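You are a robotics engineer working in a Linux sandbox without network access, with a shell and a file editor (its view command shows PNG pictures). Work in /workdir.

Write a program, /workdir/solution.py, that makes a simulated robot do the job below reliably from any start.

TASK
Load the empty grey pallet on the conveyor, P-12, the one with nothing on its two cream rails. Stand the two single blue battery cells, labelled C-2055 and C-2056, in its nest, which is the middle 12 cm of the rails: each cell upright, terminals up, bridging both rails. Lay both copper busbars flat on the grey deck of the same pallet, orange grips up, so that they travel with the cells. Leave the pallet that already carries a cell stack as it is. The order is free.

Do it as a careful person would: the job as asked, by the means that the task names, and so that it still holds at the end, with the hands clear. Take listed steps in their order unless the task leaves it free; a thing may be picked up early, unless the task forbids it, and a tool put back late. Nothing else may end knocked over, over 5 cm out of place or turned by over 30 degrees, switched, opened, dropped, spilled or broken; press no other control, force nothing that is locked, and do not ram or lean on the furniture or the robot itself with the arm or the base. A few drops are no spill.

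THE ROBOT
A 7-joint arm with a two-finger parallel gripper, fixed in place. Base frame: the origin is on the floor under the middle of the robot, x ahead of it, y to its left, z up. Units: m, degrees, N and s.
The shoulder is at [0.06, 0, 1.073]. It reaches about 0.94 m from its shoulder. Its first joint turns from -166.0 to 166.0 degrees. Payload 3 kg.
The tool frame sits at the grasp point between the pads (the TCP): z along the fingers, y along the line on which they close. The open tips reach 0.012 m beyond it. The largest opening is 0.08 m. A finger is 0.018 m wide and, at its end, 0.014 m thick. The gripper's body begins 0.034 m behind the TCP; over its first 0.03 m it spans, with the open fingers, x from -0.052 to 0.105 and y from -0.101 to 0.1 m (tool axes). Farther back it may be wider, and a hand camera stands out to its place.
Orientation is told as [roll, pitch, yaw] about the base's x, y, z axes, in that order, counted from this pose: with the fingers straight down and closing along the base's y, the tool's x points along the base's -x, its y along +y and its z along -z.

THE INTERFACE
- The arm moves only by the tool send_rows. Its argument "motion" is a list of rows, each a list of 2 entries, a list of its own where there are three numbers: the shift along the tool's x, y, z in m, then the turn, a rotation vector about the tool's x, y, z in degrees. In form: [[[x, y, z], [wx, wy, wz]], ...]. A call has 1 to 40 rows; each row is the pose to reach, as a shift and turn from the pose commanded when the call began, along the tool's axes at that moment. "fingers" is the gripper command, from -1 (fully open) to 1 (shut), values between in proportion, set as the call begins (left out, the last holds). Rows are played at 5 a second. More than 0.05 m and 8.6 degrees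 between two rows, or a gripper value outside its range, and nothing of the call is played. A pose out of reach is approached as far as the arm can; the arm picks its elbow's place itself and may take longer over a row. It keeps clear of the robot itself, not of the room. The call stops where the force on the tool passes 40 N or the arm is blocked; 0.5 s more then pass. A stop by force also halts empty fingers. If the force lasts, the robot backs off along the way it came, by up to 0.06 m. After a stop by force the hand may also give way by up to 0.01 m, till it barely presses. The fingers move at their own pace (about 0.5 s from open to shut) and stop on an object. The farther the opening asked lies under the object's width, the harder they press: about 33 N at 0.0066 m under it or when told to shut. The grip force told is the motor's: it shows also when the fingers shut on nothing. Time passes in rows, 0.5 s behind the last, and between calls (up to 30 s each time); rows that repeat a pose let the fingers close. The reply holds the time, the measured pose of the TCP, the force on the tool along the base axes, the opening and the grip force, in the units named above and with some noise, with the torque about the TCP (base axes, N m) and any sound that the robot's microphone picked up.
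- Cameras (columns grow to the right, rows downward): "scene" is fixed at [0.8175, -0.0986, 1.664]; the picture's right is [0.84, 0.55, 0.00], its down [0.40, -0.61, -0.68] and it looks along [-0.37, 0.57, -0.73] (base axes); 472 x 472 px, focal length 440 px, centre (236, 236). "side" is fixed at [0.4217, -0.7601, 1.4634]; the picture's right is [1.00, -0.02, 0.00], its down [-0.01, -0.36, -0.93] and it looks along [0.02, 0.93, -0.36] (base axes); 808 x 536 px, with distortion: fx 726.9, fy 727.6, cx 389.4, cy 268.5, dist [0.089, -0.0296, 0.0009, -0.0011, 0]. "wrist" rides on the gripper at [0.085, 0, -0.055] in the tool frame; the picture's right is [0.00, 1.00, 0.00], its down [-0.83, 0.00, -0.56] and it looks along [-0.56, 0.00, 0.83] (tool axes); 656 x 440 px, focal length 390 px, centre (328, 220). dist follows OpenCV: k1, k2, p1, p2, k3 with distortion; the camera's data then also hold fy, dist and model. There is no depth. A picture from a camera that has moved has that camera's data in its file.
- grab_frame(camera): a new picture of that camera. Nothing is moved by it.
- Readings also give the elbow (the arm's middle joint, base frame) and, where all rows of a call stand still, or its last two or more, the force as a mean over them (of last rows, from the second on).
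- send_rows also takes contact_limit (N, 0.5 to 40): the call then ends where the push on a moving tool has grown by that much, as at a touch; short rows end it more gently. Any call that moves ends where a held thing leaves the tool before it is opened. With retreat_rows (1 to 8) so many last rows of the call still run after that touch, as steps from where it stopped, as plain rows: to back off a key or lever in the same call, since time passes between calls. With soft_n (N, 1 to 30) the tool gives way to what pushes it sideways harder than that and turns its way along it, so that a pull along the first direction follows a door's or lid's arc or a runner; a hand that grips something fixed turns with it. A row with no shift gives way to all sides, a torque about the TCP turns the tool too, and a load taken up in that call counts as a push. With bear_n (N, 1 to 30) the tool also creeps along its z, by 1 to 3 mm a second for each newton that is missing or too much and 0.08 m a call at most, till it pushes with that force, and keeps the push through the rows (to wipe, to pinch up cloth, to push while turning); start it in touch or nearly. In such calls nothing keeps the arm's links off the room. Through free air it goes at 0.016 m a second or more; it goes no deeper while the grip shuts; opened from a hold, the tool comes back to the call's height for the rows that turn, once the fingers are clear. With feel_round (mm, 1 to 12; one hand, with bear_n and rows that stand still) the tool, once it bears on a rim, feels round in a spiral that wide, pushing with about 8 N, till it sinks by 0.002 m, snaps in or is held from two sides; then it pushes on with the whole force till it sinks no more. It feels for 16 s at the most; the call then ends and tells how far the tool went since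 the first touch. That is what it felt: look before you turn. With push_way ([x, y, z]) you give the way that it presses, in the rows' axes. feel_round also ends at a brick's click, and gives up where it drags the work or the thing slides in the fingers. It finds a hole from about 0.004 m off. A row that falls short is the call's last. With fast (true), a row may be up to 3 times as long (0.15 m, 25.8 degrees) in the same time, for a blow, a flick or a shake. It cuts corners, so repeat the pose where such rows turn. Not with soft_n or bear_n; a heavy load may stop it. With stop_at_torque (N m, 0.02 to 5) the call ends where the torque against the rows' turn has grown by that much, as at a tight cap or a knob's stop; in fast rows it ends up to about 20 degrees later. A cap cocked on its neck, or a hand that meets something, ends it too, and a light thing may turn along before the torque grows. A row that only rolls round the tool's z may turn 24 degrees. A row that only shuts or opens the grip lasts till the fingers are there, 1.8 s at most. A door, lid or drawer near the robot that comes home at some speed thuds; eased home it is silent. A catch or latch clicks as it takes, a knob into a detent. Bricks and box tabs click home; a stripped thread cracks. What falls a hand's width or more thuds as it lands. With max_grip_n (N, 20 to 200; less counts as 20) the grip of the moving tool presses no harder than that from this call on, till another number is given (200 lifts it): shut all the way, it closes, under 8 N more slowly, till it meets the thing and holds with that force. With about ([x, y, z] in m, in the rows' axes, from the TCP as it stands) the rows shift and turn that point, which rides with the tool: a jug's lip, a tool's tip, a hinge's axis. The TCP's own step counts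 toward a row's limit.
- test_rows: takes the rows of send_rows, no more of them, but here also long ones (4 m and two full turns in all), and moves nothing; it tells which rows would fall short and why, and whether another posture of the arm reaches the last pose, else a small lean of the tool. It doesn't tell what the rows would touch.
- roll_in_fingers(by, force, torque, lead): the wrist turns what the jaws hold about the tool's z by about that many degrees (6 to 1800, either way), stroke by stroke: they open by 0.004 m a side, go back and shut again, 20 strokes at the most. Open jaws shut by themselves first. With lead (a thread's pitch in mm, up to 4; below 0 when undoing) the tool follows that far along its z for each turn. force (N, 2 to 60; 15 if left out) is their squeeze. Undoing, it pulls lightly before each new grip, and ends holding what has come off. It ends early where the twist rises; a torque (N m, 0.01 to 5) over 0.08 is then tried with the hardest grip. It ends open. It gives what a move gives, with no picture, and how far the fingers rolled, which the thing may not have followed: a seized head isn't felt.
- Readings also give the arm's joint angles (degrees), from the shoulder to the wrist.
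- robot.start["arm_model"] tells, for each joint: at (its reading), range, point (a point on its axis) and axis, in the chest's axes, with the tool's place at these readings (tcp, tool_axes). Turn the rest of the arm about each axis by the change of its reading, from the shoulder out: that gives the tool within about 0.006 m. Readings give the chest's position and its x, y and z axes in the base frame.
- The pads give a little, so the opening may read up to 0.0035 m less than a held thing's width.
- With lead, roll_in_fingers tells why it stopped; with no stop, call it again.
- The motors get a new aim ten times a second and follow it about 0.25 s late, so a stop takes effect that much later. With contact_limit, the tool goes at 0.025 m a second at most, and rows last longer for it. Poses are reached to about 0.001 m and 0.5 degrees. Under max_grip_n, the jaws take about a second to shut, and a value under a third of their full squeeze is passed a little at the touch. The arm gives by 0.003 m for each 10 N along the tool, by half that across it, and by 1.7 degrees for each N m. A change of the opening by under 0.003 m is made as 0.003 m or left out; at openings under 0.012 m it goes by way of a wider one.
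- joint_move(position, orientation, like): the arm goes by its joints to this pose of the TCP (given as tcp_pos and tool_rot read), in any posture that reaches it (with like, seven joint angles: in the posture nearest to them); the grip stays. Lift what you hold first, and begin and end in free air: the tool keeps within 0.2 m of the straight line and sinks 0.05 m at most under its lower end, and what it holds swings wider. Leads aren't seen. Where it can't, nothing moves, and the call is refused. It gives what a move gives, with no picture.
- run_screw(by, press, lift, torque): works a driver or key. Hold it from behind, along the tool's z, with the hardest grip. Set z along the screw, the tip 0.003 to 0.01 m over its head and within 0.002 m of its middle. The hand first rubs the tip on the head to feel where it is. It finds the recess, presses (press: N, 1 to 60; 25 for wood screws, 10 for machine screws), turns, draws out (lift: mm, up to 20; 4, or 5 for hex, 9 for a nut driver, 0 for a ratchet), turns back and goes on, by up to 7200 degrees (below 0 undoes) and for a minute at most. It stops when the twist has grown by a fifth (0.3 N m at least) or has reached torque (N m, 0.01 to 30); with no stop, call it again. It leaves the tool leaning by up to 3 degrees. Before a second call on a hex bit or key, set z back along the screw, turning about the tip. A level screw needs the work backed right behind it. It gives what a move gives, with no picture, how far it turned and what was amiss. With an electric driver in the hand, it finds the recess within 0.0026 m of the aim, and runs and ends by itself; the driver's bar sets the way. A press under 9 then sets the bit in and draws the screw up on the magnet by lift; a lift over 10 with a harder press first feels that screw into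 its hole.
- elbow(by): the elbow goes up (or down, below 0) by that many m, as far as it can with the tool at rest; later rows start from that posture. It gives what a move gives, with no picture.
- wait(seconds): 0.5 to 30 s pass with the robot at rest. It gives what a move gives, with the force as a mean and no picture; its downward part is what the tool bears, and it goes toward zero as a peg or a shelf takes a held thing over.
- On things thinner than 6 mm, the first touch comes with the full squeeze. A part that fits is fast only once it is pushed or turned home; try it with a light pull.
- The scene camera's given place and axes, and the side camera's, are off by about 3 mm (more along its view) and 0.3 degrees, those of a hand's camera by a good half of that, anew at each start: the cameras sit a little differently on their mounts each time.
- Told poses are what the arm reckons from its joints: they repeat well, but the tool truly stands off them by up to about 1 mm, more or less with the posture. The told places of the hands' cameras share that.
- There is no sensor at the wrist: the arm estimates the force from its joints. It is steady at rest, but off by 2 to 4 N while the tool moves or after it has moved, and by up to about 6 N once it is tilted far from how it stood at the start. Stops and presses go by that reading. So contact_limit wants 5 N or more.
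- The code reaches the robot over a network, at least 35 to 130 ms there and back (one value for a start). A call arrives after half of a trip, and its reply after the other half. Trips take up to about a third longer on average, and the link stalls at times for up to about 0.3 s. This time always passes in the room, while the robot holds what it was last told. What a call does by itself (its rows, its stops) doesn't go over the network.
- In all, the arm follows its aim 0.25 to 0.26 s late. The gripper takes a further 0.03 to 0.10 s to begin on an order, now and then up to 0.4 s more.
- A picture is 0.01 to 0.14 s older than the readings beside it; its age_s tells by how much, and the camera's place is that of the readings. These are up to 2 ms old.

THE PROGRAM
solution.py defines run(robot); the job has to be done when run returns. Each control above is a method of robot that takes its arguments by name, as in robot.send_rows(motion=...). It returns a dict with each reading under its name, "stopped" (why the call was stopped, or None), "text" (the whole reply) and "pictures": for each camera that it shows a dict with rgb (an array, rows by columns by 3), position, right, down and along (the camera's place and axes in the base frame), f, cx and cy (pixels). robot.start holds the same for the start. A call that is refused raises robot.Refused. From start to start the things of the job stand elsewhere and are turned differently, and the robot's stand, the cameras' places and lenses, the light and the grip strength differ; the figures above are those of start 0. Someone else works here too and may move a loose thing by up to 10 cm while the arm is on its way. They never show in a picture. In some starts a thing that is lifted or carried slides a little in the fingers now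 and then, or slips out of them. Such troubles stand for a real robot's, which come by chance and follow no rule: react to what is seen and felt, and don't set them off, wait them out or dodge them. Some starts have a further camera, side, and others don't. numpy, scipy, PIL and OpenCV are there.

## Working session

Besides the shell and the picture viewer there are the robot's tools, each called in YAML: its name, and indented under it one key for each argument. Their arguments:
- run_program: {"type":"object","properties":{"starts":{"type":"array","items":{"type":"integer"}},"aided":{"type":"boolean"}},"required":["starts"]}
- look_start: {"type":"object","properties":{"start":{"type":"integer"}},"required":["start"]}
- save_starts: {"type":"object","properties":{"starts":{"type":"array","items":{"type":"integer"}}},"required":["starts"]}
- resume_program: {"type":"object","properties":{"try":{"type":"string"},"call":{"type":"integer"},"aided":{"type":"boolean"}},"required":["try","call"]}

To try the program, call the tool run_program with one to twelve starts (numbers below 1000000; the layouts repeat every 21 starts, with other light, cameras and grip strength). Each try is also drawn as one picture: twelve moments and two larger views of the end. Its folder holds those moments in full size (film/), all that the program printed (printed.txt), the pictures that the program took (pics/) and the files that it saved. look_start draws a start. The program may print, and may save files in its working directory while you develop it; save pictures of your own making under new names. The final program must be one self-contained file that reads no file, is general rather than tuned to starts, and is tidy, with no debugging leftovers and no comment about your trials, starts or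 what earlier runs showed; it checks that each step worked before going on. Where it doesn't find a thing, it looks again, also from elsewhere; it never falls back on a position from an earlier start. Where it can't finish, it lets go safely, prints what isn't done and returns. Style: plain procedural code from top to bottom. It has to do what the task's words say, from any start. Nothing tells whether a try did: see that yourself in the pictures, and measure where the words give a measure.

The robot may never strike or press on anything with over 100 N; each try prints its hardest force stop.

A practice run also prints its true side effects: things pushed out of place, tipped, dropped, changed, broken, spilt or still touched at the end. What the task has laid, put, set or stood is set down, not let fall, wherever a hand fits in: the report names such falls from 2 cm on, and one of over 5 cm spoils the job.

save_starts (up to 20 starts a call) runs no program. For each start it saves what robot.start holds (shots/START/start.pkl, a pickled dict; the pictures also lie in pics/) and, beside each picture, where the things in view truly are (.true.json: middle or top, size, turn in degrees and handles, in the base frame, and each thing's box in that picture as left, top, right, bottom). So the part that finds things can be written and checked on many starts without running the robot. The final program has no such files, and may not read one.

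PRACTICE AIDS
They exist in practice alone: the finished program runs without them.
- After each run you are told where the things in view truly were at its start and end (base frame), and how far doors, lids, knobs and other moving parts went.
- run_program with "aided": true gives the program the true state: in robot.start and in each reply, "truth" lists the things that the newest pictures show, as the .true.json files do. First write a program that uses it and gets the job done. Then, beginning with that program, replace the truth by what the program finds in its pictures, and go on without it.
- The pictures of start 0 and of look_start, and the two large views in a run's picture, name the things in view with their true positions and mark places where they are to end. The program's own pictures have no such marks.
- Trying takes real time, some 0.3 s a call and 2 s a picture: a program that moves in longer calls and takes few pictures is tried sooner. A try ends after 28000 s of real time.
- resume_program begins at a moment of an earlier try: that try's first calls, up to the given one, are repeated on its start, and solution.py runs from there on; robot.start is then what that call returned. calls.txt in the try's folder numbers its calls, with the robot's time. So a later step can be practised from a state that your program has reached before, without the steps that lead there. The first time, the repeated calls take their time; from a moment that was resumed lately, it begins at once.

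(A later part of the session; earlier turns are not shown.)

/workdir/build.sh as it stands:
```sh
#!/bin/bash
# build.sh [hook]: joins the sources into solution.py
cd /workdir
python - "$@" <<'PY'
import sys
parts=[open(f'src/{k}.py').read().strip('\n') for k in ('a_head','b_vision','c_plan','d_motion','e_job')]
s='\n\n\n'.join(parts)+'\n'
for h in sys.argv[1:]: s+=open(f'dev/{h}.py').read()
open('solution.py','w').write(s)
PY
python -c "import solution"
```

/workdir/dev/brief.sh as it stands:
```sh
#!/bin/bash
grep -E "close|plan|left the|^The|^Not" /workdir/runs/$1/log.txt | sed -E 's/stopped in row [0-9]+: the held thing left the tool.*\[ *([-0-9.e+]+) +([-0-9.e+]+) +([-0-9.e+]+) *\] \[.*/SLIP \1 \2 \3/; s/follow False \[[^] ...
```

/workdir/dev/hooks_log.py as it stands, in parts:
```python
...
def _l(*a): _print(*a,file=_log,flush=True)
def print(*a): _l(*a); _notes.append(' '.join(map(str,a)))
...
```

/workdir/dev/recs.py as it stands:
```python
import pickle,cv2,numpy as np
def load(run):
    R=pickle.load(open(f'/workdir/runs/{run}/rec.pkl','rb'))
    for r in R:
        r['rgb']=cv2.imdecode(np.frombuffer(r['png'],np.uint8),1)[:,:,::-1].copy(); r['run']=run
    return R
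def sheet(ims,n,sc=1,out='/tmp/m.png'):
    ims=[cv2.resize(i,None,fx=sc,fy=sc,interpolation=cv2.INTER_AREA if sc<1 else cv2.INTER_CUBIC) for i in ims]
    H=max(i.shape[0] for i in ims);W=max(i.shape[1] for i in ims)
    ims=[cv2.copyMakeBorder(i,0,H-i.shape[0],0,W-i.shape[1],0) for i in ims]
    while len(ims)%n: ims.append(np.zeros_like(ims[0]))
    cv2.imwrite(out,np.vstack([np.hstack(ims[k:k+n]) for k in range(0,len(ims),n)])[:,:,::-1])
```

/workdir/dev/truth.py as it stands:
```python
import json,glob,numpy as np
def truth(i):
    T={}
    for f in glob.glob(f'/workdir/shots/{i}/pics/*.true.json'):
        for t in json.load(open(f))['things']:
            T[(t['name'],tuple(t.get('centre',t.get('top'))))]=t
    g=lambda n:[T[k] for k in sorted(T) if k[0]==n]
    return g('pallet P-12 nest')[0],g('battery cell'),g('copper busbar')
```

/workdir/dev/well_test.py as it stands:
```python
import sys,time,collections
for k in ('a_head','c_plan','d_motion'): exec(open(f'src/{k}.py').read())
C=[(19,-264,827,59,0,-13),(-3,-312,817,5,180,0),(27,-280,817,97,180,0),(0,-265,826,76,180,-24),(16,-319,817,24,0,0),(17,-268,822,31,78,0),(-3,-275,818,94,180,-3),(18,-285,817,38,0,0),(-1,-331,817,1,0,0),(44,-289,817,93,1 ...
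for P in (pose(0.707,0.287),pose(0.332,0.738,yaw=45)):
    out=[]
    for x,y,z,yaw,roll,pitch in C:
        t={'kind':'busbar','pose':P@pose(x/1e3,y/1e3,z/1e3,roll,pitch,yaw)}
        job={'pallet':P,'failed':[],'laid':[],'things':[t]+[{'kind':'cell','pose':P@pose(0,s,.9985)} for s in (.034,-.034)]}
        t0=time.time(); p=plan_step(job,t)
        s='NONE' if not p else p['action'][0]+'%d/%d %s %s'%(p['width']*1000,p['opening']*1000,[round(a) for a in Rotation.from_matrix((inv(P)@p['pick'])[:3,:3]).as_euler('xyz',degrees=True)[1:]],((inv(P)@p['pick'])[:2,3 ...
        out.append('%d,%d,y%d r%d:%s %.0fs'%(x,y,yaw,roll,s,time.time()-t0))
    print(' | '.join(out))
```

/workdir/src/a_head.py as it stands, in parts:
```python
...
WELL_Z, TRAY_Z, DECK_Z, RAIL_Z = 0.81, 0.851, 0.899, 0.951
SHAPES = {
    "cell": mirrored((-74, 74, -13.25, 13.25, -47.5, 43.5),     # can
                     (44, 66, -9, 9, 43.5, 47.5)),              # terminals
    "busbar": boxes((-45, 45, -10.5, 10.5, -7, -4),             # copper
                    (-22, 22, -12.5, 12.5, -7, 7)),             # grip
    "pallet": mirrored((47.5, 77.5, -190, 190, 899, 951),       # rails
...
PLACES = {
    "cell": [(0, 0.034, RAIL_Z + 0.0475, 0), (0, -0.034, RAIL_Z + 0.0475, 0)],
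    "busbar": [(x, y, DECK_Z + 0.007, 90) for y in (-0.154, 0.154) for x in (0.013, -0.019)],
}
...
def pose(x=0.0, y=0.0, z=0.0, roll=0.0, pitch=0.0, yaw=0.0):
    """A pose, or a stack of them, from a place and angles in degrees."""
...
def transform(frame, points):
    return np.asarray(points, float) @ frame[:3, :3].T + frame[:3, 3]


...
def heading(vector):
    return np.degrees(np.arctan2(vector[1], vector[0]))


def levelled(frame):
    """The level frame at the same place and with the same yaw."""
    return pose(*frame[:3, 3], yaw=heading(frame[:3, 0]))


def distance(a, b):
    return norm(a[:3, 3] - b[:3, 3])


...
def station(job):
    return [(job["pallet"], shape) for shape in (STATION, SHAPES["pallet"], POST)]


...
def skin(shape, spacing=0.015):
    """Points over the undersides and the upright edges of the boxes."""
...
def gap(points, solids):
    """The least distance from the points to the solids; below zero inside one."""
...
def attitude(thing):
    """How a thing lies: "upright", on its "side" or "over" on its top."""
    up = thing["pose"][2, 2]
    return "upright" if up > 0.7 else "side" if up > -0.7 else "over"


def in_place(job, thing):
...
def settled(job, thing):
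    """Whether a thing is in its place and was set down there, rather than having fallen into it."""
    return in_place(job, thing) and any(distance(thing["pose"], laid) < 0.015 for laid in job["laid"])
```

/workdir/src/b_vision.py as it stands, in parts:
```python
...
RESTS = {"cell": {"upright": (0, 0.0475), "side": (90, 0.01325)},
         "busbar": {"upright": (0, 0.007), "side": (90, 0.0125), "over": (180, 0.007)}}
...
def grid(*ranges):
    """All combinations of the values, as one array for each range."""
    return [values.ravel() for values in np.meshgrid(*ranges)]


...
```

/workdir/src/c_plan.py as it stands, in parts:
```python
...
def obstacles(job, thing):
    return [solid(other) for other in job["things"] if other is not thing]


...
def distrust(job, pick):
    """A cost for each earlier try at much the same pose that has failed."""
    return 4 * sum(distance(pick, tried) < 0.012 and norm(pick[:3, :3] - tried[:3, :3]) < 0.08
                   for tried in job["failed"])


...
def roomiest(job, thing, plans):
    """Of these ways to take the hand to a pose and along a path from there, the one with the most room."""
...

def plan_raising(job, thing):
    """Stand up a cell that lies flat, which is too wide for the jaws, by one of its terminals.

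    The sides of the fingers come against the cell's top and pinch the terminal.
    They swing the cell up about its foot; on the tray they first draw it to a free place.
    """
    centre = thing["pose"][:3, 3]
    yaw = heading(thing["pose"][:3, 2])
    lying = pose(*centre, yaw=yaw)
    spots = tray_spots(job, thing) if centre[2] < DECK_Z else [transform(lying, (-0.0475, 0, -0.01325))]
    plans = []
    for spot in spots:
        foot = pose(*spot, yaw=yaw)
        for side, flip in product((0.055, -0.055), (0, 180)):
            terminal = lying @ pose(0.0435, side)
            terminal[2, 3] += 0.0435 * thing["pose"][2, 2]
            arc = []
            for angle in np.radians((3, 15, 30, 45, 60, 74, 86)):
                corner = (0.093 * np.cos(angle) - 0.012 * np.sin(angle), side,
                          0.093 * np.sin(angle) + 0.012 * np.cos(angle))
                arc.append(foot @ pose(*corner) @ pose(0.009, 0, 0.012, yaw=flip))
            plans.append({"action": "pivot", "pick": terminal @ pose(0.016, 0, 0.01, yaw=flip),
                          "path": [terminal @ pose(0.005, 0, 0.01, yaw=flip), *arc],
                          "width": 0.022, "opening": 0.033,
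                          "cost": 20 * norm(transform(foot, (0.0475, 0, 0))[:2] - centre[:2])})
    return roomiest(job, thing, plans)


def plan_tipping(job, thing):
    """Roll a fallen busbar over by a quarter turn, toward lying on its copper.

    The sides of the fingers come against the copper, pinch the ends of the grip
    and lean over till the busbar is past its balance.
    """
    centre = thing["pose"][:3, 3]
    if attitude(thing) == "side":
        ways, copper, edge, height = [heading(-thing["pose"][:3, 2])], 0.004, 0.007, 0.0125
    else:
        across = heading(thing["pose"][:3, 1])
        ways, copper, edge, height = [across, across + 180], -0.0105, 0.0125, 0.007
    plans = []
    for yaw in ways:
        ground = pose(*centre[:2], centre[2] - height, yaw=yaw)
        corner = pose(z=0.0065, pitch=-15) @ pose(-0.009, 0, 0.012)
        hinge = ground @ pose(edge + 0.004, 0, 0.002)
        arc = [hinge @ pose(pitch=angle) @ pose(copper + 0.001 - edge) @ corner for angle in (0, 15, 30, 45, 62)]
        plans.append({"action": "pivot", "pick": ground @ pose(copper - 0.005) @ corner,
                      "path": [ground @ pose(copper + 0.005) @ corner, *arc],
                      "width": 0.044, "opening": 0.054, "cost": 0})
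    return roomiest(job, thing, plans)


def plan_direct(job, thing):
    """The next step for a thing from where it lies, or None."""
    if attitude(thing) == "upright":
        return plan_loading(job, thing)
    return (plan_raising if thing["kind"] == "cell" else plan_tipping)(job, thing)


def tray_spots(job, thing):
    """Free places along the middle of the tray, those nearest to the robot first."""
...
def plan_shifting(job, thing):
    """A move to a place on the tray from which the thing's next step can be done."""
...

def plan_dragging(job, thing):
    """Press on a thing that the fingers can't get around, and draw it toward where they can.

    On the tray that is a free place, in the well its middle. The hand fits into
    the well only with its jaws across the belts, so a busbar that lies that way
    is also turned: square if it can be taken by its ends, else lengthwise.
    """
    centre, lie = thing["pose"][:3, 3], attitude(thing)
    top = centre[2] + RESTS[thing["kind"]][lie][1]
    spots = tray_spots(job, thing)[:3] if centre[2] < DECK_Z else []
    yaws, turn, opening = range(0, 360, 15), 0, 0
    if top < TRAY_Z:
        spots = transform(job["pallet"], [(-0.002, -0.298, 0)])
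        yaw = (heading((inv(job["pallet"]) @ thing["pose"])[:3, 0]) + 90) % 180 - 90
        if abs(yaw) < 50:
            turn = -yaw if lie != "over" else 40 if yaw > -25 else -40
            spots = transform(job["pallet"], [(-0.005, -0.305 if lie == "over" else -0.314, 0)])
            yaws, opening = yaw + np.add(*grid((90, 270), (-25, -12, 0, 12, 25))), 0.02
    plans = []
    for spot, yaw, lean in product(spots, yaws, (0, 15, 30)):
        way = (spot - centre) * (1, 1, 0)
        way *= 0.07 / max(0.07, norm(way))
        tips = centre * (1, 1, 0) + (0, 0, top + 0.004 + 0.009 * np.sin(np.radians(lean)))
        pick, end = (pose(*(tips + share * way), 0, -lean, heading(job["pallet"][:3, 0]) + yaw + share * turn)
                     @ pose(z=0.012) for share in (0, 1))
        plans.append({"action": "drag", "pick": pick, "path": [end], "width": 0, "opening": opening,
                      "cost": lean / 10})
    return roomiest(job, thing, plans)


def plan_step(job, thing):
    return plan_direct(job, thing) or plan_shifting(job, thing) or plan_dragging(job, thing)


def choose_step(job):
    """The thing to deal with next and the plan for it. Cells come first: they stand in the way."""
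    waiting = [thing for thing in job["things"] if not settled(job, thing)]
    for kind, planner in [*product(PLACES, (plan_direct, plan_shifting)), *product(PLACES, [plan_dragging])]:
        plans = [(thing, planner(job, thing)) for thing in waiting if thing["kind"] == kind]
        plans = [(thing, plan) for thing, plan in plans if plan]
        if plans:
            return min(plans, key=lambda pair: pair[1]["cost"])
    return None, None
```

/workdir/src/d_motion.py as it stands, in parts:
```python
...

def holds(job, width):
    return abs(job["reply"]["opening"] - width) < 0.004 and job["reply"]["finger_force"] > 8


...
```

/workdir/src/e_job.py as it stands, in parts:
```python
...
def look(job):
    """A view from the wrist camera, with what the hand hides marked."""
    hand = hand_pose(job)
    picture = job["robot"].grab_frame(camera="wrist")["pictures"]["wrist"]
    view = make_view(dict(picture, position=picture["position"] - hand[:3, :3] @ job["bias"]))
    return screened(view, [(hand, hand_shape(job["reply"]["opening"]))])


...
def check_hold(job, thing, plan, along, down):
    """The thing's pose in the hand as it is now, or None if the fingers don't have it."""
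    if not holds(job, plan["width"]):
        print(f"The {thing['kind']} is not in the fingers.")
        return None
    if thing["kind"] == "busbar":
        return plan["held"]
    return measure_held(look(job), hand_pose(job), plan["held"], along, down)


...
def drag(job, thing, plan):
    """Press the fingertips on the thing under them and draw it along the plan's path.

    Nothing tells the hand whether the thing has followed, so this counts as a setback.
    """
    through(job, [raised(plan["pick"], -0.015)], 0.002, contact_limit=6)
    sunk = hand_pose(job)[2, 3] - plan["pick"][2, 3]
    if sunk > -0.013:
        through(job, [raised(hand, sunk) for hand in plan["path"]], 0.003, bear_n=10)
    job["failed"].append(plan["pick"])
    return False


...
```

```bash
cd /workdir && python - <<'E'
def sub(f,a,b):
    s=open(f).read(); assert s.count(a)==1,(f,a,s.count(a)); open(f,'w').write(s.replace(a,b))
f='src/c_plan.py'
s=open(f).read()
a=s.index('def plan_step(')
s=s[:a]+'''def plan_step(job, thing):
    return plan_direct(job, thing) or plan_shifting(job, thing) or plan_dragging(job, thing)


def plan_looking(job, thing):
    """For a thing that seems out of the fingers' reach: only a place over it, for a closer look."""
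    picks = [pose(*thing["pose"][:3, 3], yaw=heading(job["pallet"][:3, 0]) + yaw) @ pose(0.01, 0, 0.04)
             for yaw in (90, 0, -90, 45)]
    plans = [{"pick": pick, "cost": distrust(job, pick)} for pick in picks if not in_place(job, thing)]
    return min(plans, key=lambda plan: plan["cost"], default=None)


def choose_step(job):
    """The thing to deal with next and the plan for it.

    Cells come first, as they stand in the way. A thing that has given much trouble waits for the others.
    """
    waiting = [thing for thing in job["things"] if not settled(job, thing)]
    easy = [thing for thing in waiting if sum(distance(thing["pose"], pick) < 0.07 for pick in job["failed"]) < 3]
    order = [*product(PLACES, (plan_direct, plan_shifting)), *product(PLACES, (plan_dragging, plan_looking))]
    for things, (kind, planner) in product((easy, waiting), order):
        plans = [(thing, planner(job, thing)) for thing in things if thing["kind"] == kind]
        plans = [(thing, plan) for thing, plan in plans if plan]
        if plans:
            return min(plans, key=lambda pair: pair[1]["cost"])
    return None, None
'''
open(f,'w').write(s)
E
sed -i "s/('a_head','c_plan'/('a_head','b_vision','c_plan'/" dev/well_test.py dev/plan_test.py
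./build.sh hooks_log hooks_resume; OMP_NUM_THREADS=1 python dev/well_test.py | head -1
```

```text
19,-264,y59 r0:NONE 2s | -3,-312,y5 r180:d0/20 [0, 70] [  -3. -312.] 2s | 27,-280,y97 r180:d0/0 [-15, 75] [  26. -283.] 2s | 0,-265,y76 r180:NONE 2s | 16,-319,y24 r0:d0/20 [0, 102] [  16. -319.] 2s | 17,-268,y31 r78:NONE 2s | -3,-275,y94 r180:c25/44 [-4, 109] [  -1. -296.] 1s | 18,-285,y38 r0:NONE 2s | -1,-331,y1 r0:c44/57 [0, 91] [  -1. -331.] 0s | 44,-289,y93 r180:d0/0 [0, 90] [  44. -289.] 2s | 5,-273,y76 r0:c25/53 [-4, 106] [   0. -293.] 3s | 31,-285,y86 r0:d0/0 [-15, 75] [  30. -288.] 2s | -6,-305,y40 r90:c14/40 [0, 70] [ -14. -311.] 1s | -6,-305,y40 r-90:c44/62 [-12, 118] [ -10. -301.] 1s | 32,-289,y73 r180:d0/0 [0, 105] [  32. -289.] 2s
```

resume_program:
  try: "030_start306"
  call: 269
  aided: true

```text
start 306: the program ran to its end; ended at 1066 s after 146 calls; force stops 0; side effects: none; picture: runs/036_start306/film.png
truly, at the start (base frame, m): copper busbar middle [0.765, 0.024, 0.858], turned -82.0 degrees; workpiece pallet middle [0.339, 0.52, 0.916], turned 45.0 degrees; copper busbar middle [0.874, 0.066, 0.859], turned 168.0 degrees; battery cell middle [0.635, 0.154, 0.9], turned 39.0 degrees; pallet P-12 nest top [0.332, 0.526, 0.951], turned 45.0 degrees; battery cell middle [0.733, 0.14, 0.9], turned 27.0 degrees
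truly, at the end (base frame, m): copper busbar middle [0.426, 0.403, 0.906], turned -45.0 degrees; workpiece pallet middle [0.339, 0.52, 0.916], turned 45.0 degrees; copper busbar middle [0.449, 0.425, 0.906], turned -45.0 degrees; battery cell middle [0.357, 0.503, 0.998], turned 45.0 degrees; pallet P-12 nest top [0.332, 0.526, 0.951], turned 45.0 degrees; battery cell middle [0.309, 0.551, 0.998], turned 45.0 degrees
```

resume_program:
  try: "030_start305"
  call: 253
  aided: true

```text
start 305: the program ran to its end; ended at 834 s after 62 calls; force stops 0; side effects: busbar was dropped, not set down; copper busbar was let fall 12 cm into its place; picture: runs/037_start305/film.png
truly, at the start (base frame, m): copper busbar middle [0.733, 0.155, 0.858], turned 136.0 degrees; workpiece pallet middle [0.303, 0.696, 0.916], turned 45.0 degrees; copper busbar middle [0.789, 0.259, 0.858], turned -13.0 degrees; battery cell middle [0.648, 0.353, 0.898], turned -145.0 degrees; pallet P-12 nest top [0.297, 0.703, 0.951], turned 45.0 degrees; battery cell middle [0.702, 0.295, 0.898], turned -137.0 degrees
truly, at the end (base frame, m): copper busbar middle [0.504, 0.521, 0.817], turned 71.0 degrees; workpiece pallet middle [0.303, 0.696, 0.916], turned 45.0 degrees; copper busbar middle [0.383, 0.642, 0.906], turned -47.0 degrees; battery cell middle [0.321, 0.679, 0.998], turned -135.0 degrees; battery cell middle [0.272, 0.726, 0.998], turned -135.0 degrees; cell stack middle [0.889, 0.477, 0.985], turned 45.0 degrees
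busbar unseen | Not done: 1 of 2 busbars lie on the deck.
```

resume_program:
  try: "029_start205"
  call: 64
  aided: true

```text
start 205: the program ran to its end; ended at 443 s after 105 calls; force stops 0; side effects: none; picture: runs/038_start205/film.png
truly, at the start (base frame, m): copper busbar middle [0.645, -0.423, 0.859], turned 33.0 degrees; workpiece pallet middle [0.707, 0.278, 0.916], turned 0.0 degrees; copper busbar middle [0.791, -0.44, 0.86], turned 133.0 degrees; battery cell middle [0.78, -0.195, 0.9], turned -70.0 degrees; pallet P-12 nest top [0.707, 0.287, 0.951], turned 0.0 degrees; battery cell middle [0.736, -0.304, 0.9], turned 5.0 degrees
truly, at the end (base frame, m): copper busbar middle [0.69, 0.136, 0.906], turned 90.0 degrees; workpiece pallet middle [0.707, 0.278, 0.916], turned 0.0 degrees; copper busbar middle [0.722, 0.136, 0.906], turned -90.0 degrees; battery cell middle [0.706, 0.254, 0.998], turned 0.0 degrees; pallet P-12 nest top [0.707, 0.287, 0.951], turned 0.0 degrees; battery cell middle [0.707, 0.322, 0.998], turned 0.0 degrees
busbar lost | busbar lost
```

```bash
cd /workdir && for r in runs/03[678]_*; do dev/brief.sh ${r#runs/}; done
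```

```text
close busbar [5, -271, 823] yaw 76 tilt 5 sc 0.70 err [-3, 1, 0]/8 plan [0, -4, 106] 0.025 0.053 cost 30.6 [ -25. -490.] SLIP -37. -475. 878. 
close busbar [-17, -489, 858] yaw -46 tilt 0 sc 0.71 plan [0, 0, 44] 0.044 0.058 cost 2.4 [ 13. -154.] 
close busbar [37, -292, 817] yaw -92 tilt 179 sc 0.56 plan [0, 0, 75] 0 0 cost 2.7 drag 
close busbar [-1, -296, 821] yaw 89 tilt 169 sc 0.66 err [-4, 2, 4]/180 plan [0, 0, 89] 0.025 0.039 cost 8.3 [ -25. -490.] 
close busbar [-30, -491, 858] yaw 0 tilt 177 sc 0.48 plan [0, -15, -90] 0.044 0.054 cost 2.5 pivot 
close busbar [-31, -516, 863] yaw 179 tilt 90 sc 0.55 err [0, 0, 0]/90 plan [0, -15, -90] 0.044 0.054 cost 2.4 pivot 
close busbar [-32, -534, 858] yaw 0 tilt 0 sc 0.64 err [0, 0, 0]/0 plan [0, 4, -89] 0.044 0.058 cost 5.3 [ -19. -154.]

close busbar [18, -272, 817] yaw -153 tilt 0 sc 0.65 err [-1, 3, 0]/0 
close busbar [18, -274, 817] yaw -154 tilt 1 sc 0.66 err [0, 2, 0]/0 The busbar is not where it was seen. 
close busbar [18, -273, 817] yaw 26 tilt 2 sc 0.65 err [0, 3, 0]/0 
close busbar [18, -272, 817] yaw -153 tilt 0 sc 0.64 err [-1, 3, 0]/0 Not done: 1 of 2 busbars lie on the deck.

close busbar [90, -729, 858] yaw -46 tilt 0 sc 0.69 err [3, 0, -2]/0 plan [0, -20, -46] 0.025 0.039 cost 6.1 [ -25. -490.] The busbar is not in the fingers. 
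close busbar [69, -664, 858] yaw -21 tilt 2 sc 0.67 err [3, 1, -1]/2 plan [0, -4, -21] 0.025 0.039 cost 4.2 [ -25. -490.] SLIP 9. -556. 896. The busbar is not in the fingers. 
close busbar [34, -598, 858] yaw -12 tilt 0 sc 0.71 err [1, 1, 0]/0 plan [0, 0, -102] 0.044 0.058 cost 2.5 [ 13. -154.] 
close busbar [-5, -306, 822] yaw 40 tilt 88 sc 0.53 err [0, 2, 1]/90 plan [0, 0, 70] 0.014 0.041 cost 18.3 [ -25. -490.] 
close busbar [-22, -487, 863] yaw 0 tilt 90 sc 0.71 err [0, 3, 0]/90 plan [0, -15, 89] 0.044 0.054 cost 2.9 pivot 
close busbar [-20, -470, 858] yaw 177 tilt 0 sc 0.70 err [2, 2, 0]/0 plan [0, 4, -92] 0.044 0.058 cost 5.3 [ -19. -154.]
```

```bash
cd /workdir && python - <<'E'
f='src/c_plan.py'
s=open(f).read()
a=s.index('def plan_dragging('); b=s.index('def plan_step(')
s=s[:a]+'''def plan_dragging(job, thing):
    """Press on a thing that the fingers can't get around, and draw it toward where they can.

    On the tray that is a free place, in the well its middle. The hand fits into
    the well only with its jaws across the belts, so a busbar that lies that way
    is also turned: square if it can be taken by its ends, else lengthwise.
    """
    centre, lie = thing["pose"][:3, 3], attitude(thing)
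    height = RESTS[thing["kind"]][lie][1]
    if centre[2] + height < TRAY_Z:
        draws = [(transform(job["pallet"], (-0.002, -0.298, 0)), 0, range(0, 360, 15))]
        yaw = (heading((inv(job["pallet"]) @ thing["pose"])[:3, 0]) + 90) % 180 - 90
        if abs(yaw) < 50:
            turn, y = (40 if yaw > -25 else -40, -0.305) if lie == "over" else (-yaw, -0.314)
            yaws = yaw + np.add(*grid((90, 270), (-25, -12, 0, 12, 25)))
            draws.append((transform(job["pallet"], (-0.005, y, 0)), turn, yaws))
    else:
        draws = [(spot, 0, range(0, 360, 30)) for spot in tray_spots(job, thing)[:2] if centre[2] < DECK_Z]
    plans = []
    for spot, turn, yaws in draws:
        way = (spot - centre) * (1, 1, 0)
        way *= 0.07 / max(0.07, norm(way))
        for yaw, lean, along in product(yaws, (0, 10, 18, 30), (0,) if turn else (0, 0.018, -0.018)):
            tips = transform(thing["pose"], (along, 0, 0)) + (0, 0, height + 0.004 + 0.009 * np.sin(np.radians(lean)))
            pick, end = (pose(*(tips + share * way), 0, -lean, heading(job["pallet"][:3, 0]) + yaw + share * turn)
                         @ pose(z=0.012) for share in (0, 1))
            plans.append({"action": "drag", "pick": pick, "path": [end], "width": 0, "opening": 0.02 if turn else 0,
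                          "cost": lean / 10 + 100 * abs(along) + (0 if turn else 6)})
    return roomiest(job, thing, plans)


'''+s[b:]
open(f,'w').write(s)
E
sed -i 's/C=\[/C=[(18,-272,817,26,0,0),/' dev/well_test.py; ./build.sh hooks_log hooks_resume; OMP_NUM_THREADS=1 python dev/well_test.py | head -1 | tr '|' '\n' | grep -v ':c' | paste -s -d'|'
```

```text
18,-272,y26 r0:d0/0 [-18, 90] [  18. -276.] 3s | 19,-264,y59 r0:d0/0 [-10, 90] [  10. -281.] 2s | -3,-312,y5 r180:d0/20 [0, 70] [  -3. -312.] 3s | 27,-280,y97 r180:d0/0 [0, 75] [  29. -298.] 3s | 0,-265,y76 r180:d0/0 [-10, 90] [  -4. -283.] 2s | 16,-319,y24 r0:d0/20 [0, 102] [  16. -319.] 3s | 17,-268,y31 r78:d0/0 [-10, 90] [   2. -279.] 2s | 18,-285,y38 r0:d0/20 [-10, 103] [  18. -287.] 2s | 44,-289,y93 r180:d0/0 [0, 90] [  44. -289.] 3s | 31,-285,y86 r0:d0/0 [-10, 75] [  30. -287.] 3s | 32,-289,y73 r180:d0/0 [0, 75] [  27. -306.] 2s
```

resume_program:
  try: "030_start305"
  call: 253
  aided: true

```text
start 305: the program ran to its end; ended at 791 s after 58 calls; force stops 0; side effects: none; picture: runs/039_start305/film.png
truly, at the start (base frame, m): copper busbar middle [0.733, 0.155, 0.858], turned 136.0 degrees; workpiece pallet middle [0.303, 0.696, 0.916], turned 45.0 degrees; copper busbar middle [0.789, 0.259, 0.858], turned -13.0 degrees; battery cell middle [0.648, 0.353, 0.898], turned -145.0 degrees; pallet P-12 nest top [0.297, 0.703, 0.951], turned 45.0 degrees; battery cell middle [0.702, 0.295, 0.898], turned -137.0 degrees
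truly, at the end (base frame, m): copper busbar middle [0.392, 0.581, 0.906], turned 135.0 degrees; workpiece pallet middle [0.303, 0.696, 0.916], turned 45.0 degrees; copper busbar middle [0.383, 0.642, 0.906], turned -47.0 degrees; battery cell middle [0.321, 0.679, 0.998], turned -135.0 degrees; pallet P-12 nest top [0.297, 0.703, 0.951], turned 45.0 degrees; battery cell middle [0.272, 0.726, 0.998], turned -135.0 degrees
```

resume_program:
  try: "030_start302"
  call: 137
  aided: true

```text
start 302: the program ran to its end; ended at 618 s after 80 calls; force stops 0; side effects: busbar was dropped, not set down; busbar was dropped, not set down; copper busbar was let fall 16 cm into its place; copper busbar was let fall 10 cm into its place; picture: runs/040_start302/film.png
truly, at the start (base frame, m): copper busbar middle [0.75, 0.353, 0.859], turned -48.0 degrees; workpiece pallet middle [0.303, 0.697, 0.916], turned 45.0 degrees; copper busbar middle [0.734, 0.146, 0.86], turned 61.0 degrees; battery cell middle [0.575, 0.369, 0.9], turned 54.0 degrees; pallet P-12 nest top [0.297, 0.703, 0.951], turned 45.0 degrees; battery cell middle [0.612, 0.266, 0.9], turned 87.0 degrees
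truly, at the end (base frame, m): copper busbar middle [0.511, 0.497, 0.817], turned 122.0 degrees; workpiece pallet middle [0.303, 0.697, 0.916], turned 45.0 degrees; copper busbar middle [0.488, 0.496, 0.826], turned -60.0 degrees; battery cell middle [0.32, 0.679, 0.998], turned 45.0 degrees; pallet P-12 nest top [0.297, 0.703, 0.951], turned 45.0 degrees; battery cell middle [0.272, 0.727, 0.998], turned 45.0 degrees
busbar unseen | met busbar. | Not done: 0 of 2 busbars lie on the deck.
```

```bash
cd /workdir && for r in runs/039_* runs/040_*; do dev/brief.sh ${r#runs/}; done
```

```text
close busbar [17, -272, 817] yaw -153 tilt 0 sc 0.67 err [-2, 4, 0]/0 plan [0, -18, 90] 0 0 cost 10.1 drag 
close busbar [-3, -293, 817] yaw 25 tilt 1 sc 0.57 err [-2, 3, 0]/0 plan [0, 20, -65] 0.044 0.058 cost 10.1 [ -25. -490.] 
close busbar [-20, -490, 858] yaw -89 tilt 0 sc 0.65 err [2, 1, 0]/0 plan [0, 4, 0] 0.044 0.058 cost 5.4 [ -19. -154.]
The busbar is not where it was seen. 
close busbar [-3, -265, 835] yaw 74 tilt 20 sc 0.62 err [-2, -3, 9]/156 
close busbar [-3, -265, 835] yaw -105 tilt 20 sc 0.63 err [-3, -3, 9]/156 
close busbar [29, -277, 817] yaw 97 tilt 177 sc 0.52 err [-3, 2, 0]/180 plan [0, -10, 105] 0 0 cost 15.7 drag 
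close busbar [7, -296, 817] yaw -102 tilt 177 sc 0.49 err [-2, 2, 0]/180 plan [0, 0, 77] 0.025 0.039 cost 14.8 [ -25. -490.] The hand met something on its way down to the busbar. Not done: 0
```

```bash
cd /workdir && python - <<'E'
f='src/c_plan.py'
s=open(f).read()
a=s.index('def plan_raising('); b=s.index('def plan_tipping(')
s=s[:a]+'''def swung(foot, side, angle):
    """The hand at the terminal of a cell that is swung up by this angle from lying flat, about its foot."""
    cos, sin = np.cos(np.radians(angle)), np.sin(np.radians(angle))
    return foot @ pose(0.093 * cos - 0.012 * sin + 0.009, side, 0.093 * sin + 0.012 * cos + 0.012)


def plan_raising(job, thing):
    """Stand up a cell that lies flat, which is too wide for the jaws, by one of its terminals.

    The sides of the fingers come against the cell's top and pinch the terminal.
    They lift it a little, draw the cell to a free place on the tray, unless it
    lies on the pallet, and swing it up about its foot.
    """
    yaw = heading(thing["pose"][:3, 2])
    here = pose(*(transform(thing["pose"], (0, 0, -0.0475)) - (0, 0, 0.01325)), yaw=yaw)
    lift = np.clip(np.degrees(np.arcsin(thing["pose"][2, 2])) + 12, 12, 40)
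    feet = [here] if here[2, 3] > DECK_Z - 0.01 else [pose(*spot, yaw=yaw) for spot in tray_spots(job, thing)]
    plans = []
    for foot, end, flip in product(feet, (0.055, -0.055), (0, 180)):
        terminal = pose(*transform(thing["pose"], (end, 0, 0.0435)), yaw=yaw)
        side = (inv(here) @ terminal)[1, 3]
        path = [terminal @ pose(0.016, 0, 0.01), terminal @ pose(0.005, 0, 0.01), swung(here, side, lift),
                *(swung(foot, side, angle) for angle in np.linspace(lift, 86, 6))]
        pick, *path = (hand @ pose(yaw=flip) for hand in path)
        plans.append({"action": "pivot", "pick": pick, "path": path, "width": 0.022, "opening": 0.033,
                      "cost": 20 * distance(foot, here)})
    return roomiest(job, thing, plans)


'''+s[b:]
open(f,'w').write(s)
E
cat > dev/hooks_cells.py <<'E'

_choose=choose_step
def choose_step(job):
    job['things']=[dict(t,pose=t['pose']) for t in job['things']]
    if sum(t['kind']=='cell' and in_place(job,t) for t in job['things'])==2: raise SystemExit
    B=[t for t in job['things'] if t['kind']=='busbar']; keep=job['laid']
    global settled
    s=settled; settled=lambda j,t: t['kind']=='busbar' or s(j,t)
    try: return _choose(job)
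    finally: settled=s
_run2=run
def run(robot):
    try: _run2(robot)
    except SystemExit: _print('CELLS DONE')
E
./build.sh hooks_log hooks_resume hooks_cells; for s in 310 311 312 313 314 315 317; do echo $s $(grep DROP runs/031_start$s/log.txt | sed 's/.*t= //' | while read t; do awk -v t=$t '$2>=t{print $1+2; exit}' runs/031_start$s/calls.txt; done); done | paste -s
```

```text
310 22 61	311 20 54	312 21 43	313 20 38	314 20 52	315 22 44	317 20 52
```

resume_program:
  try: "031_start310"
  call: 61
  aided: true

```text
start 310: the program ran to its end; ended at 937 s after 265 calls; force stops 0; side effects: cell tipped; cell was dropped, not set down; battery cell was let fall 6 cm into its place; picture: runs/041_start310/film.png
truly, at the start (base frame, m): copper busbar middle [0.645, -0.423, 0.859], turned 33.0 degrees; workpiece pallet middle [0.707, 0.278, 0.916], turned 0.0 degrees; copper busbar middle [0.791, -0.44, 0.86], turned 133.0 degrees; battery cell middle [0.78, -0.195, 0.9], turned -70.0 degrees; pallet P-12 nest top [0.707, 0.287, 0.951], turned 0.0 degrees; battery cell middle [0.736, -0.304, 0.9], turned 5.0 degrees
truly, at the end (base frame, m): copper busbar middle [0.645, -0.423, 0.859], turned 33.0 degrees; workpiece pallet middle [0.707, 0.278, 0.916], turned 0.0 degrees; copper busbar middle [0.791, -0.44, 0.86], turned 133.0 degrees; battery cell middle [0.687, 0.107, 0.954], turned 1.0 degrees; pallet P-12 nest top [0.707, 0.287, 0.951], turned 0.0 degrees; battery cell middle [0.707, 0.322, 0.998], turned 0.0 degrees
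cell unseen | cell unseen | cell unseen | cell unseen | cell unseen | Not done: 0 of 2 cells stand in the nest. | Not done: 0 of 2 busbars lie on the deck.
```

resume_program:
  try: "031_start311"
  call: 20
  aided: true

```text
start 311: the program ran to its end; ended at 252 s after 71 calls; force stops 0; side effects: cell tipped; cell tipped; cell was dropped, not set down; cell was dropped, not set down; battery cell was let fall 15 cm into its place; battery cell was let fall 7 cm into its place; picture: runs/042_start311/film.png
truly, at the start (base frame, m): copper busbar middle [0.712, 0.244, 0.858], turned 140.0 degrees; workpiece pallet middle [0.339, 0.732, 0.916], turned 45.0 degrees; copper busbar middle [0.744, 0.32, 0.858], turned 119.0 degrees; battery cell middle [0.673, 0.461, 0.9], turned -133.0 degrees; pallet P-12 nest top [0.332, 0.738, 0.951], turned 45.0 degrees; battery cell middle [0.817, 0.319, 0.898], turned -45.0 degrees
truly, at the end (base frame, m): copper busbar middle [0.712, 0.244, 0.858], turned 140.0 degrees; workpiece pallet middle [0.339, 0.732, 0.916], turned 45.0 degrees; copper busbar middle [0.744, 0.32, 0.858], turned 119.0 degrees; battery cell middle [0.539, 0.536, 0.859], turned -128.0 degrees; pallet P-12 nest top [0.332, 0.738, 0.951], turned 45.0 degrees; battery cell middle [0.847, 0.332, 0.866], turned -41.0 degrees; cell stack middle [0.924, 0.513, 0.985], turned 45.0 degrees
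cell lost | Not done: 0 of 2 cells stand in the nest. | Not done: 0 of 2 busbars lie on the deck.
```

resume_program:
  try: "031_start312"
  call: 21
  aided: true

```text
start 312: the program ran to its end; ended at 217 s after 70 calls; force stops 0; side effects: none; picture: runs/043_start312/film.png
truly, at the start (base frame, m): copper busbar middle [0.82, 0.059, 0.858], turned -145.0 degrees; workpiece pallet middle [0.339, 0.59, 0.916], turned 45.0 degrees; copper busbar middle [0.836, 0.16, 0.858], turned -49.0 degrees; battery cell middle [0.657, 0.262, 0.898], turned 45.0 degrees; pallet P-12 nest top [0.332, 0.597, 0.951], turned 45.0 degrees; battery cell middle [0.672, 0.171, 0.9], turned -130.0 degrees
truly, at the end (base frame, m): copper busbar middle [0.82, 0.059, 0.858], turned -145.0 degrees; workpiece pallet middle [0.339, 0.59, 0.916], turned 45.0 degrees; copper busbar middle [0.836, 0.16, 0.858], turned -49.0 degrees; battery cell middle [0.357, 0.573, 0.998], turned 45.0 degrees; pallet P-12 nest top [0.332, 0.597, 0.951], turned 45.0 degrees; battery cell middle [0.309, 0.621, 0.998], turned -135.0 degrees

CELLS DONE
```

resume_program:
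  try: "031_start314"
  call: 20
  aided: true

```text
start 314: the program ran to its end; ended at 478 s after 148 calls; force stops 0; side effects: cell tipped; cell was dropped, not set down; battery cell was let fall 15 cm into its place; picture: runs/044_start314/film.png
truly, at the start (base frame, m): copper busbar middle [0.769, -0.344, 0.858], turned 77.0 degrees; workpiece pallet middle [0.757, 0.278, 0.916], turned 0.0 degrees; copper busbar middle [0.681, -0.389, 0.859], turned 64.0 degrees; battery cell middle [0.661, -0.257, 0.9], turned 124.0 degrees; pallet P-12 nest top [0.757, 0.287, 0.951], turned 0.0 degrees; battery cell middle [0.811, -0.182, 0.9], turned -129.0 degrees
truly, at the end (base frame, m): copper busbar middle [0.769, -0.344, 0.858], turned 77.0 degrees; workpiece pallet middle [0.757, 0.278, 0.916], turned 0.0 degrees; copper busbar middle [0.681, -0.389, 0.859], turned 64.0 degrees; battery cell middle [0.726, 0.011, 0.875], turned 120.0 degrees; pallet P-12 nest top [0.757, 0.287, 0.951], turned 0.0 degrees; battery cell middle [0.756, 0.321, 0.998], turned -180.0 degrees
fallen cell lost | fallen cell lost | fallen cell lost | met cell. | met cell. | Not done: 1 of 2 cells stand in the nest. | Not done: 0 of 2 busbars lie on the deck.
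```

resume_program:
  try: "031_start315"
  call: 22
  aided: true

```text
start 315: the program ran to its end; ended at 455 s after 141 calls; force stops 3, the hardest at 40 N; side effects: cell tipped; cell was dropped, not set down; battery cell was let fall 18 cm into its place; picture: runs/045_start315/film.png
truly, at the start (base frame, m): copper busbar middle [0.688, 0.194, 0.859], turned -149.0 degrees; workpiece pallet middle [0.268, 0.732, 0.916], turned 45.0 degrees; copper busbar middle [0.784, 0.323, 0.86], turned -85.0 degrees; battery cell middle [0.58, 0.366, 0.9], turned -126.0 degrees; pallet P-12 nest top [0.262, 0.738, 0.951], turned 45.0 degrees; battery cell middle [0.661, 0.35, 0.9], turned -137.0 degrees
truly, at the end (base frame, m): copper busbar middle [0.688, 0.194, 0.859], turned -149.0 degrees; workpiece pallet middle [0.268, 0.732, 0.916], turned 45.0 degrees; copper busbar middle [0.784, 0.323, 0.86], turned -85.0 degrees; battery cell middle [0.239, 0.761, 0.998], turned -135.0 degrees; pallet P-12 nest top [0.262, 0.738, 0.951], turned 45.0 degrees; battery cell middle [0.462, 0.518, 0.854], turned -128.0 degrees; cell stack middle [0.854, 0.512, 0.985], turned 45.0 degrees
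met cell. | Not done: 1 of 2 cells stand in the nest. | Not done: 0 of 2 busbars lie on the deck.
```

```bash
cd /workdir && for r in runs/04[1-5]_*; do dev/brief.sh ${r#runs/} 8; done
```

```text
close cell [5, -143, 972] yaw -5 tilt 81 sc 0.60 err [1, 0, 0]/82 plan [0, 0, 84] 0.022 0.033 cost 0.8 pivot 
close cell [3, -147, 972] yaw -2 tilt 80 sc 0.71 err [1, 1, 0]/81 plan [0, 0, 87] 0.022 0.033 cost 0.8 pivot 
close cell [-1, -147, 972] yaw -3 tilt 80 sc 0.71 err [2, 0, 0]/81 plan [0, 0, 86] 0.022 0.033 cost 0.8 pivot 
close cell [-5, -148, 972] yaw -5 tilt 80 sc 0.60 err [1, 0, 0]/81 plan [0, 0, 85] 0.022 0.033 cost 0.8 pivot 
close cell [-11, -148, 972] yaw -8 tilt 81 sc 0.64 err [1, 1, -1]/82 plan [0, 0, 82] 0.022 0.033 cost 0.7 pivot 
close cell [-17, -147, 971] yaw -11 tilt 81 sc 0.68 err [1, 0, 0]/81 plan [0, 0, 79] 0.022 0.033 cost 0.7 pivot 
close cell [-21, -147, 972] yaw 165 tilt 81 sc 0.66 err [1, 1, 1]/81 plan [0, 0, 76] 0.022 0.033 cost 0.7 pivot 

close cell [47, -642, 898] yaw 90 tilt 0 sc 0.65 err [4, -2, 0]/0 plan [5, -12, -90] 0.0265 0.044 cost 4.5 [-0. 34.] SLIP 39. -638. 1007. The cell is not in the fingers. 
close cell [3, -289, 860] yaw -173 tilt 91 sc 0.72 err [2, -1, 1]/91 
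close cell [4, -290, 860] yaw -173 tilt 91 sc 0.79 err [3, 0, 1]/91 
close cell [3, -290, 861] yaw -173 tilt 90 sc 0.63 err [2, -1, 2]/91 
close cell [75, -652, 870] yaw 93 tilt 89 sc 0.69 err [1, -2, 4]/88 Not done: 0 of 2 cells stand in the nest. Not done: 0 of 2 busbars lie on the deck.

close cell [-62, -541, 899] yaw -175 tilt 0 sc 0.63 err [0, 2, -2]/1 plan [0, -4, 5] 0.0265 0.044 cost 0.8 [-0. 34.] 
close cell [-42, -330, 868] yaw 29 tilt 80 sc 0.70 err [-2, 1, -1]/79 plan [0, 0, -58] 0.022 0.033 cost 4.5 pivot 
close cell [-30, -478, 899] yaw 31 tilt 3 sc 0.64 err [-1, 1, -1]/5 plan [0, -4, 32] 0.0265 0.044 cost 3.9 [ 0. -34.]

close cell [56, -466, 898] yaw -129 tilt 1 sc 0.65 err [0, 3, -2]/1 plan [0, -4, 51] 0.0265 0.044 cost 1.1 [ 0. 34.] 
close cell [-23, -275, 875] yaw 133 tilt 68 sc 0.53 err [-1, 1, 0]/68 plan [0, 0, 31] 0.022 0.033 cost 4.8 pivot The fallen cell is not in the fingers. 
close cell [-23, -274, 875] yaw 128 tilt 70 sc 0.78 err [-1, 2, 0]/71 plan [0, 0, 26] 0.022 0.033 cost 5.4 pivot The fallen cell is not in the fingers. 
close cell [-27, -275, 875] yaw 122 tilt 74 sc 0.79 err [-1, 1, 0]/74 plan [0, 0, 21] 0.022 0.033 cost 6.4 pivot The fallen cell is not in the fingers. 
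close cell [-32, -275, 875] yaw 120 tilt 74 sc 0.79 err [-1, 1, 0]/75 plan [0, 0, 60] 0 0 cost 6.6 drag The hand met something on its way down to the cell. 
close cell [-31, -276, 874] yaw 119 tilt 74 sc 0.71 err [-1, 0, -1]/75 plan [0, 0, -30] 0 0 cost 6.3 drag The hand met something on its way down to the cell. Not done: 1 of 2 cells stand in 

close cell [-36, -489, 900] yaw 8 tilt 1 sc 0.75 err [2, -2, 0]/1 plan [0, -4, 9] 0.0265 0.044 cost 0.8 [ 0. 34.] 
close cell [-13, -297, 856] yaw 6 tilt 102 sc 0.57 err [1, -1, 1]/104 plan [0, 0, -30] 0 0 cost 6.4 drag 
close cell [-13, -297, 856] yaw 6 tilt 102 sc 0.59 err [1, -1, 2]/104 plan [0, 0, 60] 0 0 cost 6.5 drag 
close cell [-13, -296, 856] yaw 6 tilt 103 sc 0.52 err [1, -1, 2]/103 plan [0, 0, 30] 0 0 cost 6.8 drag 
close cell [-13, -296, 854] yaw -173 tilt 103 sc 0.84 err [1, 0, 0]/103 plan [0, 0, 90] 0 0 cost 6.8 drag 
close cell [-13, -296, 854] yaw -173 tilt 103 sc 0.84 err [1, 0, 0]/103 plan [0, 0, 0] 0 0 cost 7.0 drag The hand met something on its way down to the cell. Not done: 1 of 2 cells stand in t
```

```bash
cd /workdir && cat > dev/fall_test.py <<'E'
import sys,time,collections,multiprocessing as mp; sys.path.insert(0,'dev')
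for k in ('a_head','b_vision','c_plan','d_motion'): exec(open(f'src/{k}.py').read())
from truth import truth
def work(i):
    n,C,B=truth(i); P=pose(*n['top'][:2],0,yaw=n['yaw']); out=[]; rng=np.random.default_rng(i)
    for c in range(2):
      for roll,shift in ((90,0.05),(-90,0.05),(90,0.01),(-90,0.01)):
        T=[{'kind':k,'pose':pose(*x['centre'],yaw=x['yaw'])} for k,L in (('cell',C),('busbar',B)) for x in L]
        job={'pallet':P,'failed':[],'laid':[],'things':T}
        o=T[1-c]; o['pose']=P@pose(0,.034,.9985); job['laid'].append(o['pose'])
        t=T[c]; f=levelled(t['pose'])@pose(0,-np.sign(roll)*shift,0,roll,0,rng.uniform(-10,10)); f[2,3]=TRAY_Z+.0133; t['pose']=f
        pts=transform(f,skin(SHAPES['cell']))
        if gap(pts+(0,0,.002),station(job))<0: continue
        if gap(pts,obstacles(job,t))<0: job['things']=T[:2]
        seq=''
        for s in range(4):
            p=plan_step(job,t)
            seq+=p['action'][0] if p else 'X'
            if not p or p['action']!='drag': break
            t['pose']=p['path'][0]@inv(p['pick'])@t['pose']
        L=inv(P)@f
        out.append((seq,'%d:(%d,%d)>%d'%(i,L[0,3]*1000,L[1,3]*1000,heading(L[:3,2]))))
    return out
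if __name__=='__main__':
    with mp.Pool(2) as p: R=sum(p.map(work,range(21),1),[])
    print(collections.Counter(s for s,_ in R)); print([f'{s} {d}' for s,d in R if s[-1]!='p'])
E
time OMP_NUM_THREADS=1 python dev/fall_test.py
```

```text
Counter({'p': 134, 'X': 11, 'dp': 1, 'ddp': 1})
['X 14:(-30,-497)>-83', 'X 14:(-30,-397)>87', 'X 14:(-30,-457)>-85', 'X 14:(-30,-437)>97', 'X 14:(7,-565)>176', 'X 14:(47,-569)>179', 'X 14:(67,-571)>-1', 'X 17:(43,-387)>98', 'X 17:(46,-486)>-94', 'X 17:(44,-426)>93', 'X 17:(45,-446)>-90']
real	0m27.941s
user	0m48.419s
sys	0m6.215s
```

```bash
cd /workdir && sed -n 8,30p runs/041_start310/log.txt | cut -c1-190; python - <<'E'
import sys; sys.path.insert(0,'dev')
from recs import *
R=load('041_start310'); A=[r for r in R if r['tag']=='approach']
sheet([A[0]['rgb'],A[1]['rgb']],2,0.9)
E
```

```text
    busbar [87, -729, 858] yaw -46 tilt 0 sc 0.83 err [4, 0, -2]/0 
    busbar [-61, -711, 858] yaw -146 tilt 1 sc 0.81 err [2, 0, -1]/1 
    cell [10, -147, 964] yaw -3 tilt 84 sc 0.60 err [6, -4, -8]/82 
    cell [0, 35, 998] yaw 0 tilt 0 sc 0.57 err [1, 1, 0]/0 IN
pic 4 approach 165.4 [7, 23, 7, 86, -3, 72, -75]
   close cell [5, -143, 972] yaw -5 tilt 81 sc 0.60 err [1, 0, 0]/82
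   plan [0, 0, 84] 0.022 0.033 cost 0.8 pivot
   follow True [-0.2 -0.5  7.6]  [ -45.  -94. 1064.] [-3.2, -2.9, 8.2] {}
   follow True [-0.1  0.3 -7.2]  [ -45.  -94. 1117.] [0.3, -0.8, -0.9] {}
pic 5 survey 190.5 [20, 19, 4, 78, -1, 83, 25]
pic 6 survey 198.1 [-8, -3, -23, 110, -1, 73, -30]
    busbar [88, -729, 858] yaw -46 tilt 0 sc 0.81 err [4, 0, -2]/0 
    busbar [-61, -711, 858] yaw -146 tilt 1 sc 0.80 err [2, 0, -1]/1 
    cell [7, -150, 965] yaw 0 tilt 78 sc 0.67 err [5, -3, -7]/81 
    cell [0, 35, 998] yaw -179 tilt 0 sc 0.58 err [1, 1, 0]/0 IN
pic 7 approach 206.4 [11, 10, -3, 108, 0, 62, -81]
   close cell [3, -147, 972] yaw -2 tilt 80 sc 0.71 err [1, 1, 0]/81
   plan [0, 0, 87] 0.022 0.033 cost 0.8 pivot
   follow True [ 2.6 -0.9  7.5]  [ -47. -101. 1064.] [3.4, -4.7, 7.6] {}
   follow True [-2.   1.  -8.7]  [ -49. -100. 1116.] [-0.4, -1.8, -1.4] {}
pic 8 survey 230.7 [26, 19, -2, 78, 1, 83, 23]
   follow True [-2.5  0.9 -2.6]  [-182. -569. 1148.] [0.3, -0.7, 0.6] {'fingers': -1}
pic 9 survey 238.3 [-2, -4, -28, 111, -2, 72, -30]
```

View /tmp/m.png

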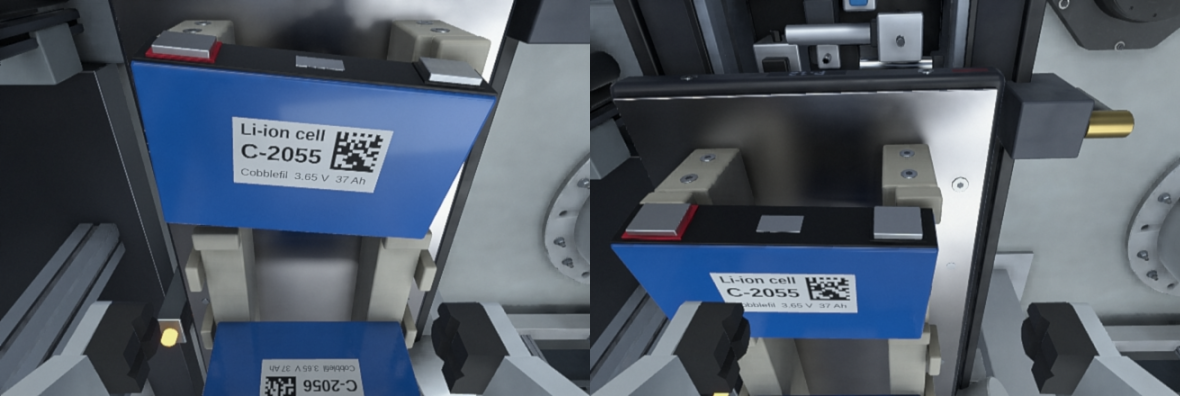

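```bash
cd /workdir && python - <<'E'
def sub(f,a,b):
    s=open(f).read(); assert s.count(a)==1,(f,a,s.count(a)); open(f,'w').write(s.replace(a,b))
f='src/c_plan.py'
sub(f,'''    They lift it a little, draw the cell to a free place on the tray, unless it
    lies on the pallet, and swing it up about its foot.
''','''    They lift it a little, draw the cell to a free place on the tray, or on the
    pallet if it lies there, and swing it up about its foot.
''')
sub(f,'''    feet = [here] if here[2, 3] > DECK_Z - 0.01 else [pose(*spot, yaw=yaw) for spot in tray_spots(job, thing)]
''','''    feet = [pose(*spot, yaw=yaw) for spot in tray_spots(job, thing)]
    if here[2, 3] > DECK_Z - 0.01:
        standing = transform(pose(-0.01325, 0, 0.0555, yaw=90), skin(SHAPES["cell"], 0.005))
        feet = [foot for foot in here @ pose(np.arange(-0.02, 0.05, 0.01))
                if gap(transform(foot, standing), obstacles(job, thing) + station(job)) > 0.004]
''')
sub(f,'''    if centre[2] + height < TRAY_Z:
        draws =''','''    draws = []
    if abs(centre[2] - height - TRAY_Z) < 0.02 and transform(inv(job["pallet"]), centre)[1] < -0.344:
        draws = [(spot, 0, range(0, 360, 30)) for spot in tray_spots(job, thing)[:2]]
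    elif centre[2] + height < TRAY_Z:
        draws =''')
sub(f,'''    else:
        draws = [(spot, 0, range(0, 360, 30)) for spot in tray_spots(job, thing)[:2] if centre[2] < DECK_Z]
''','')
sub('src/d_motion.py','''def holds(job, width):
    return abs(job["reply"]["opening"] - width) < 0.004 and job["reply"]["finger_force"] > 8
''','''def holds(job, width, wider=0.004):
    return -0.004 < job["reply"]["opening"] - width < wider and job["reply"]["finger_force"] > 8
''')
sub('src/e_job.py','''    if not holds(job, plan["width"]):
        print(f"The fallen''','''    if not holds(job, plan["width"], wider=0.007):
        print(f"The fallen''')
sub('src/e_job.py','''0.003, bear_n=10)''','''0.003, bear_n=10, contact_limit=22)''')
E
cat >> dev/hooks_log.py <<'E'
_pivot=pivot
_setf=set_fingers
def set_fingers(job,opening,force=200):
    o=_setf(job,opening,force)
    if opening==0: _l('   plan-shut %.1f'%(o*1000))
    return o
E
./build.sh hooks_log hooks_resume hooks_cells
```

```text
(no output)
```

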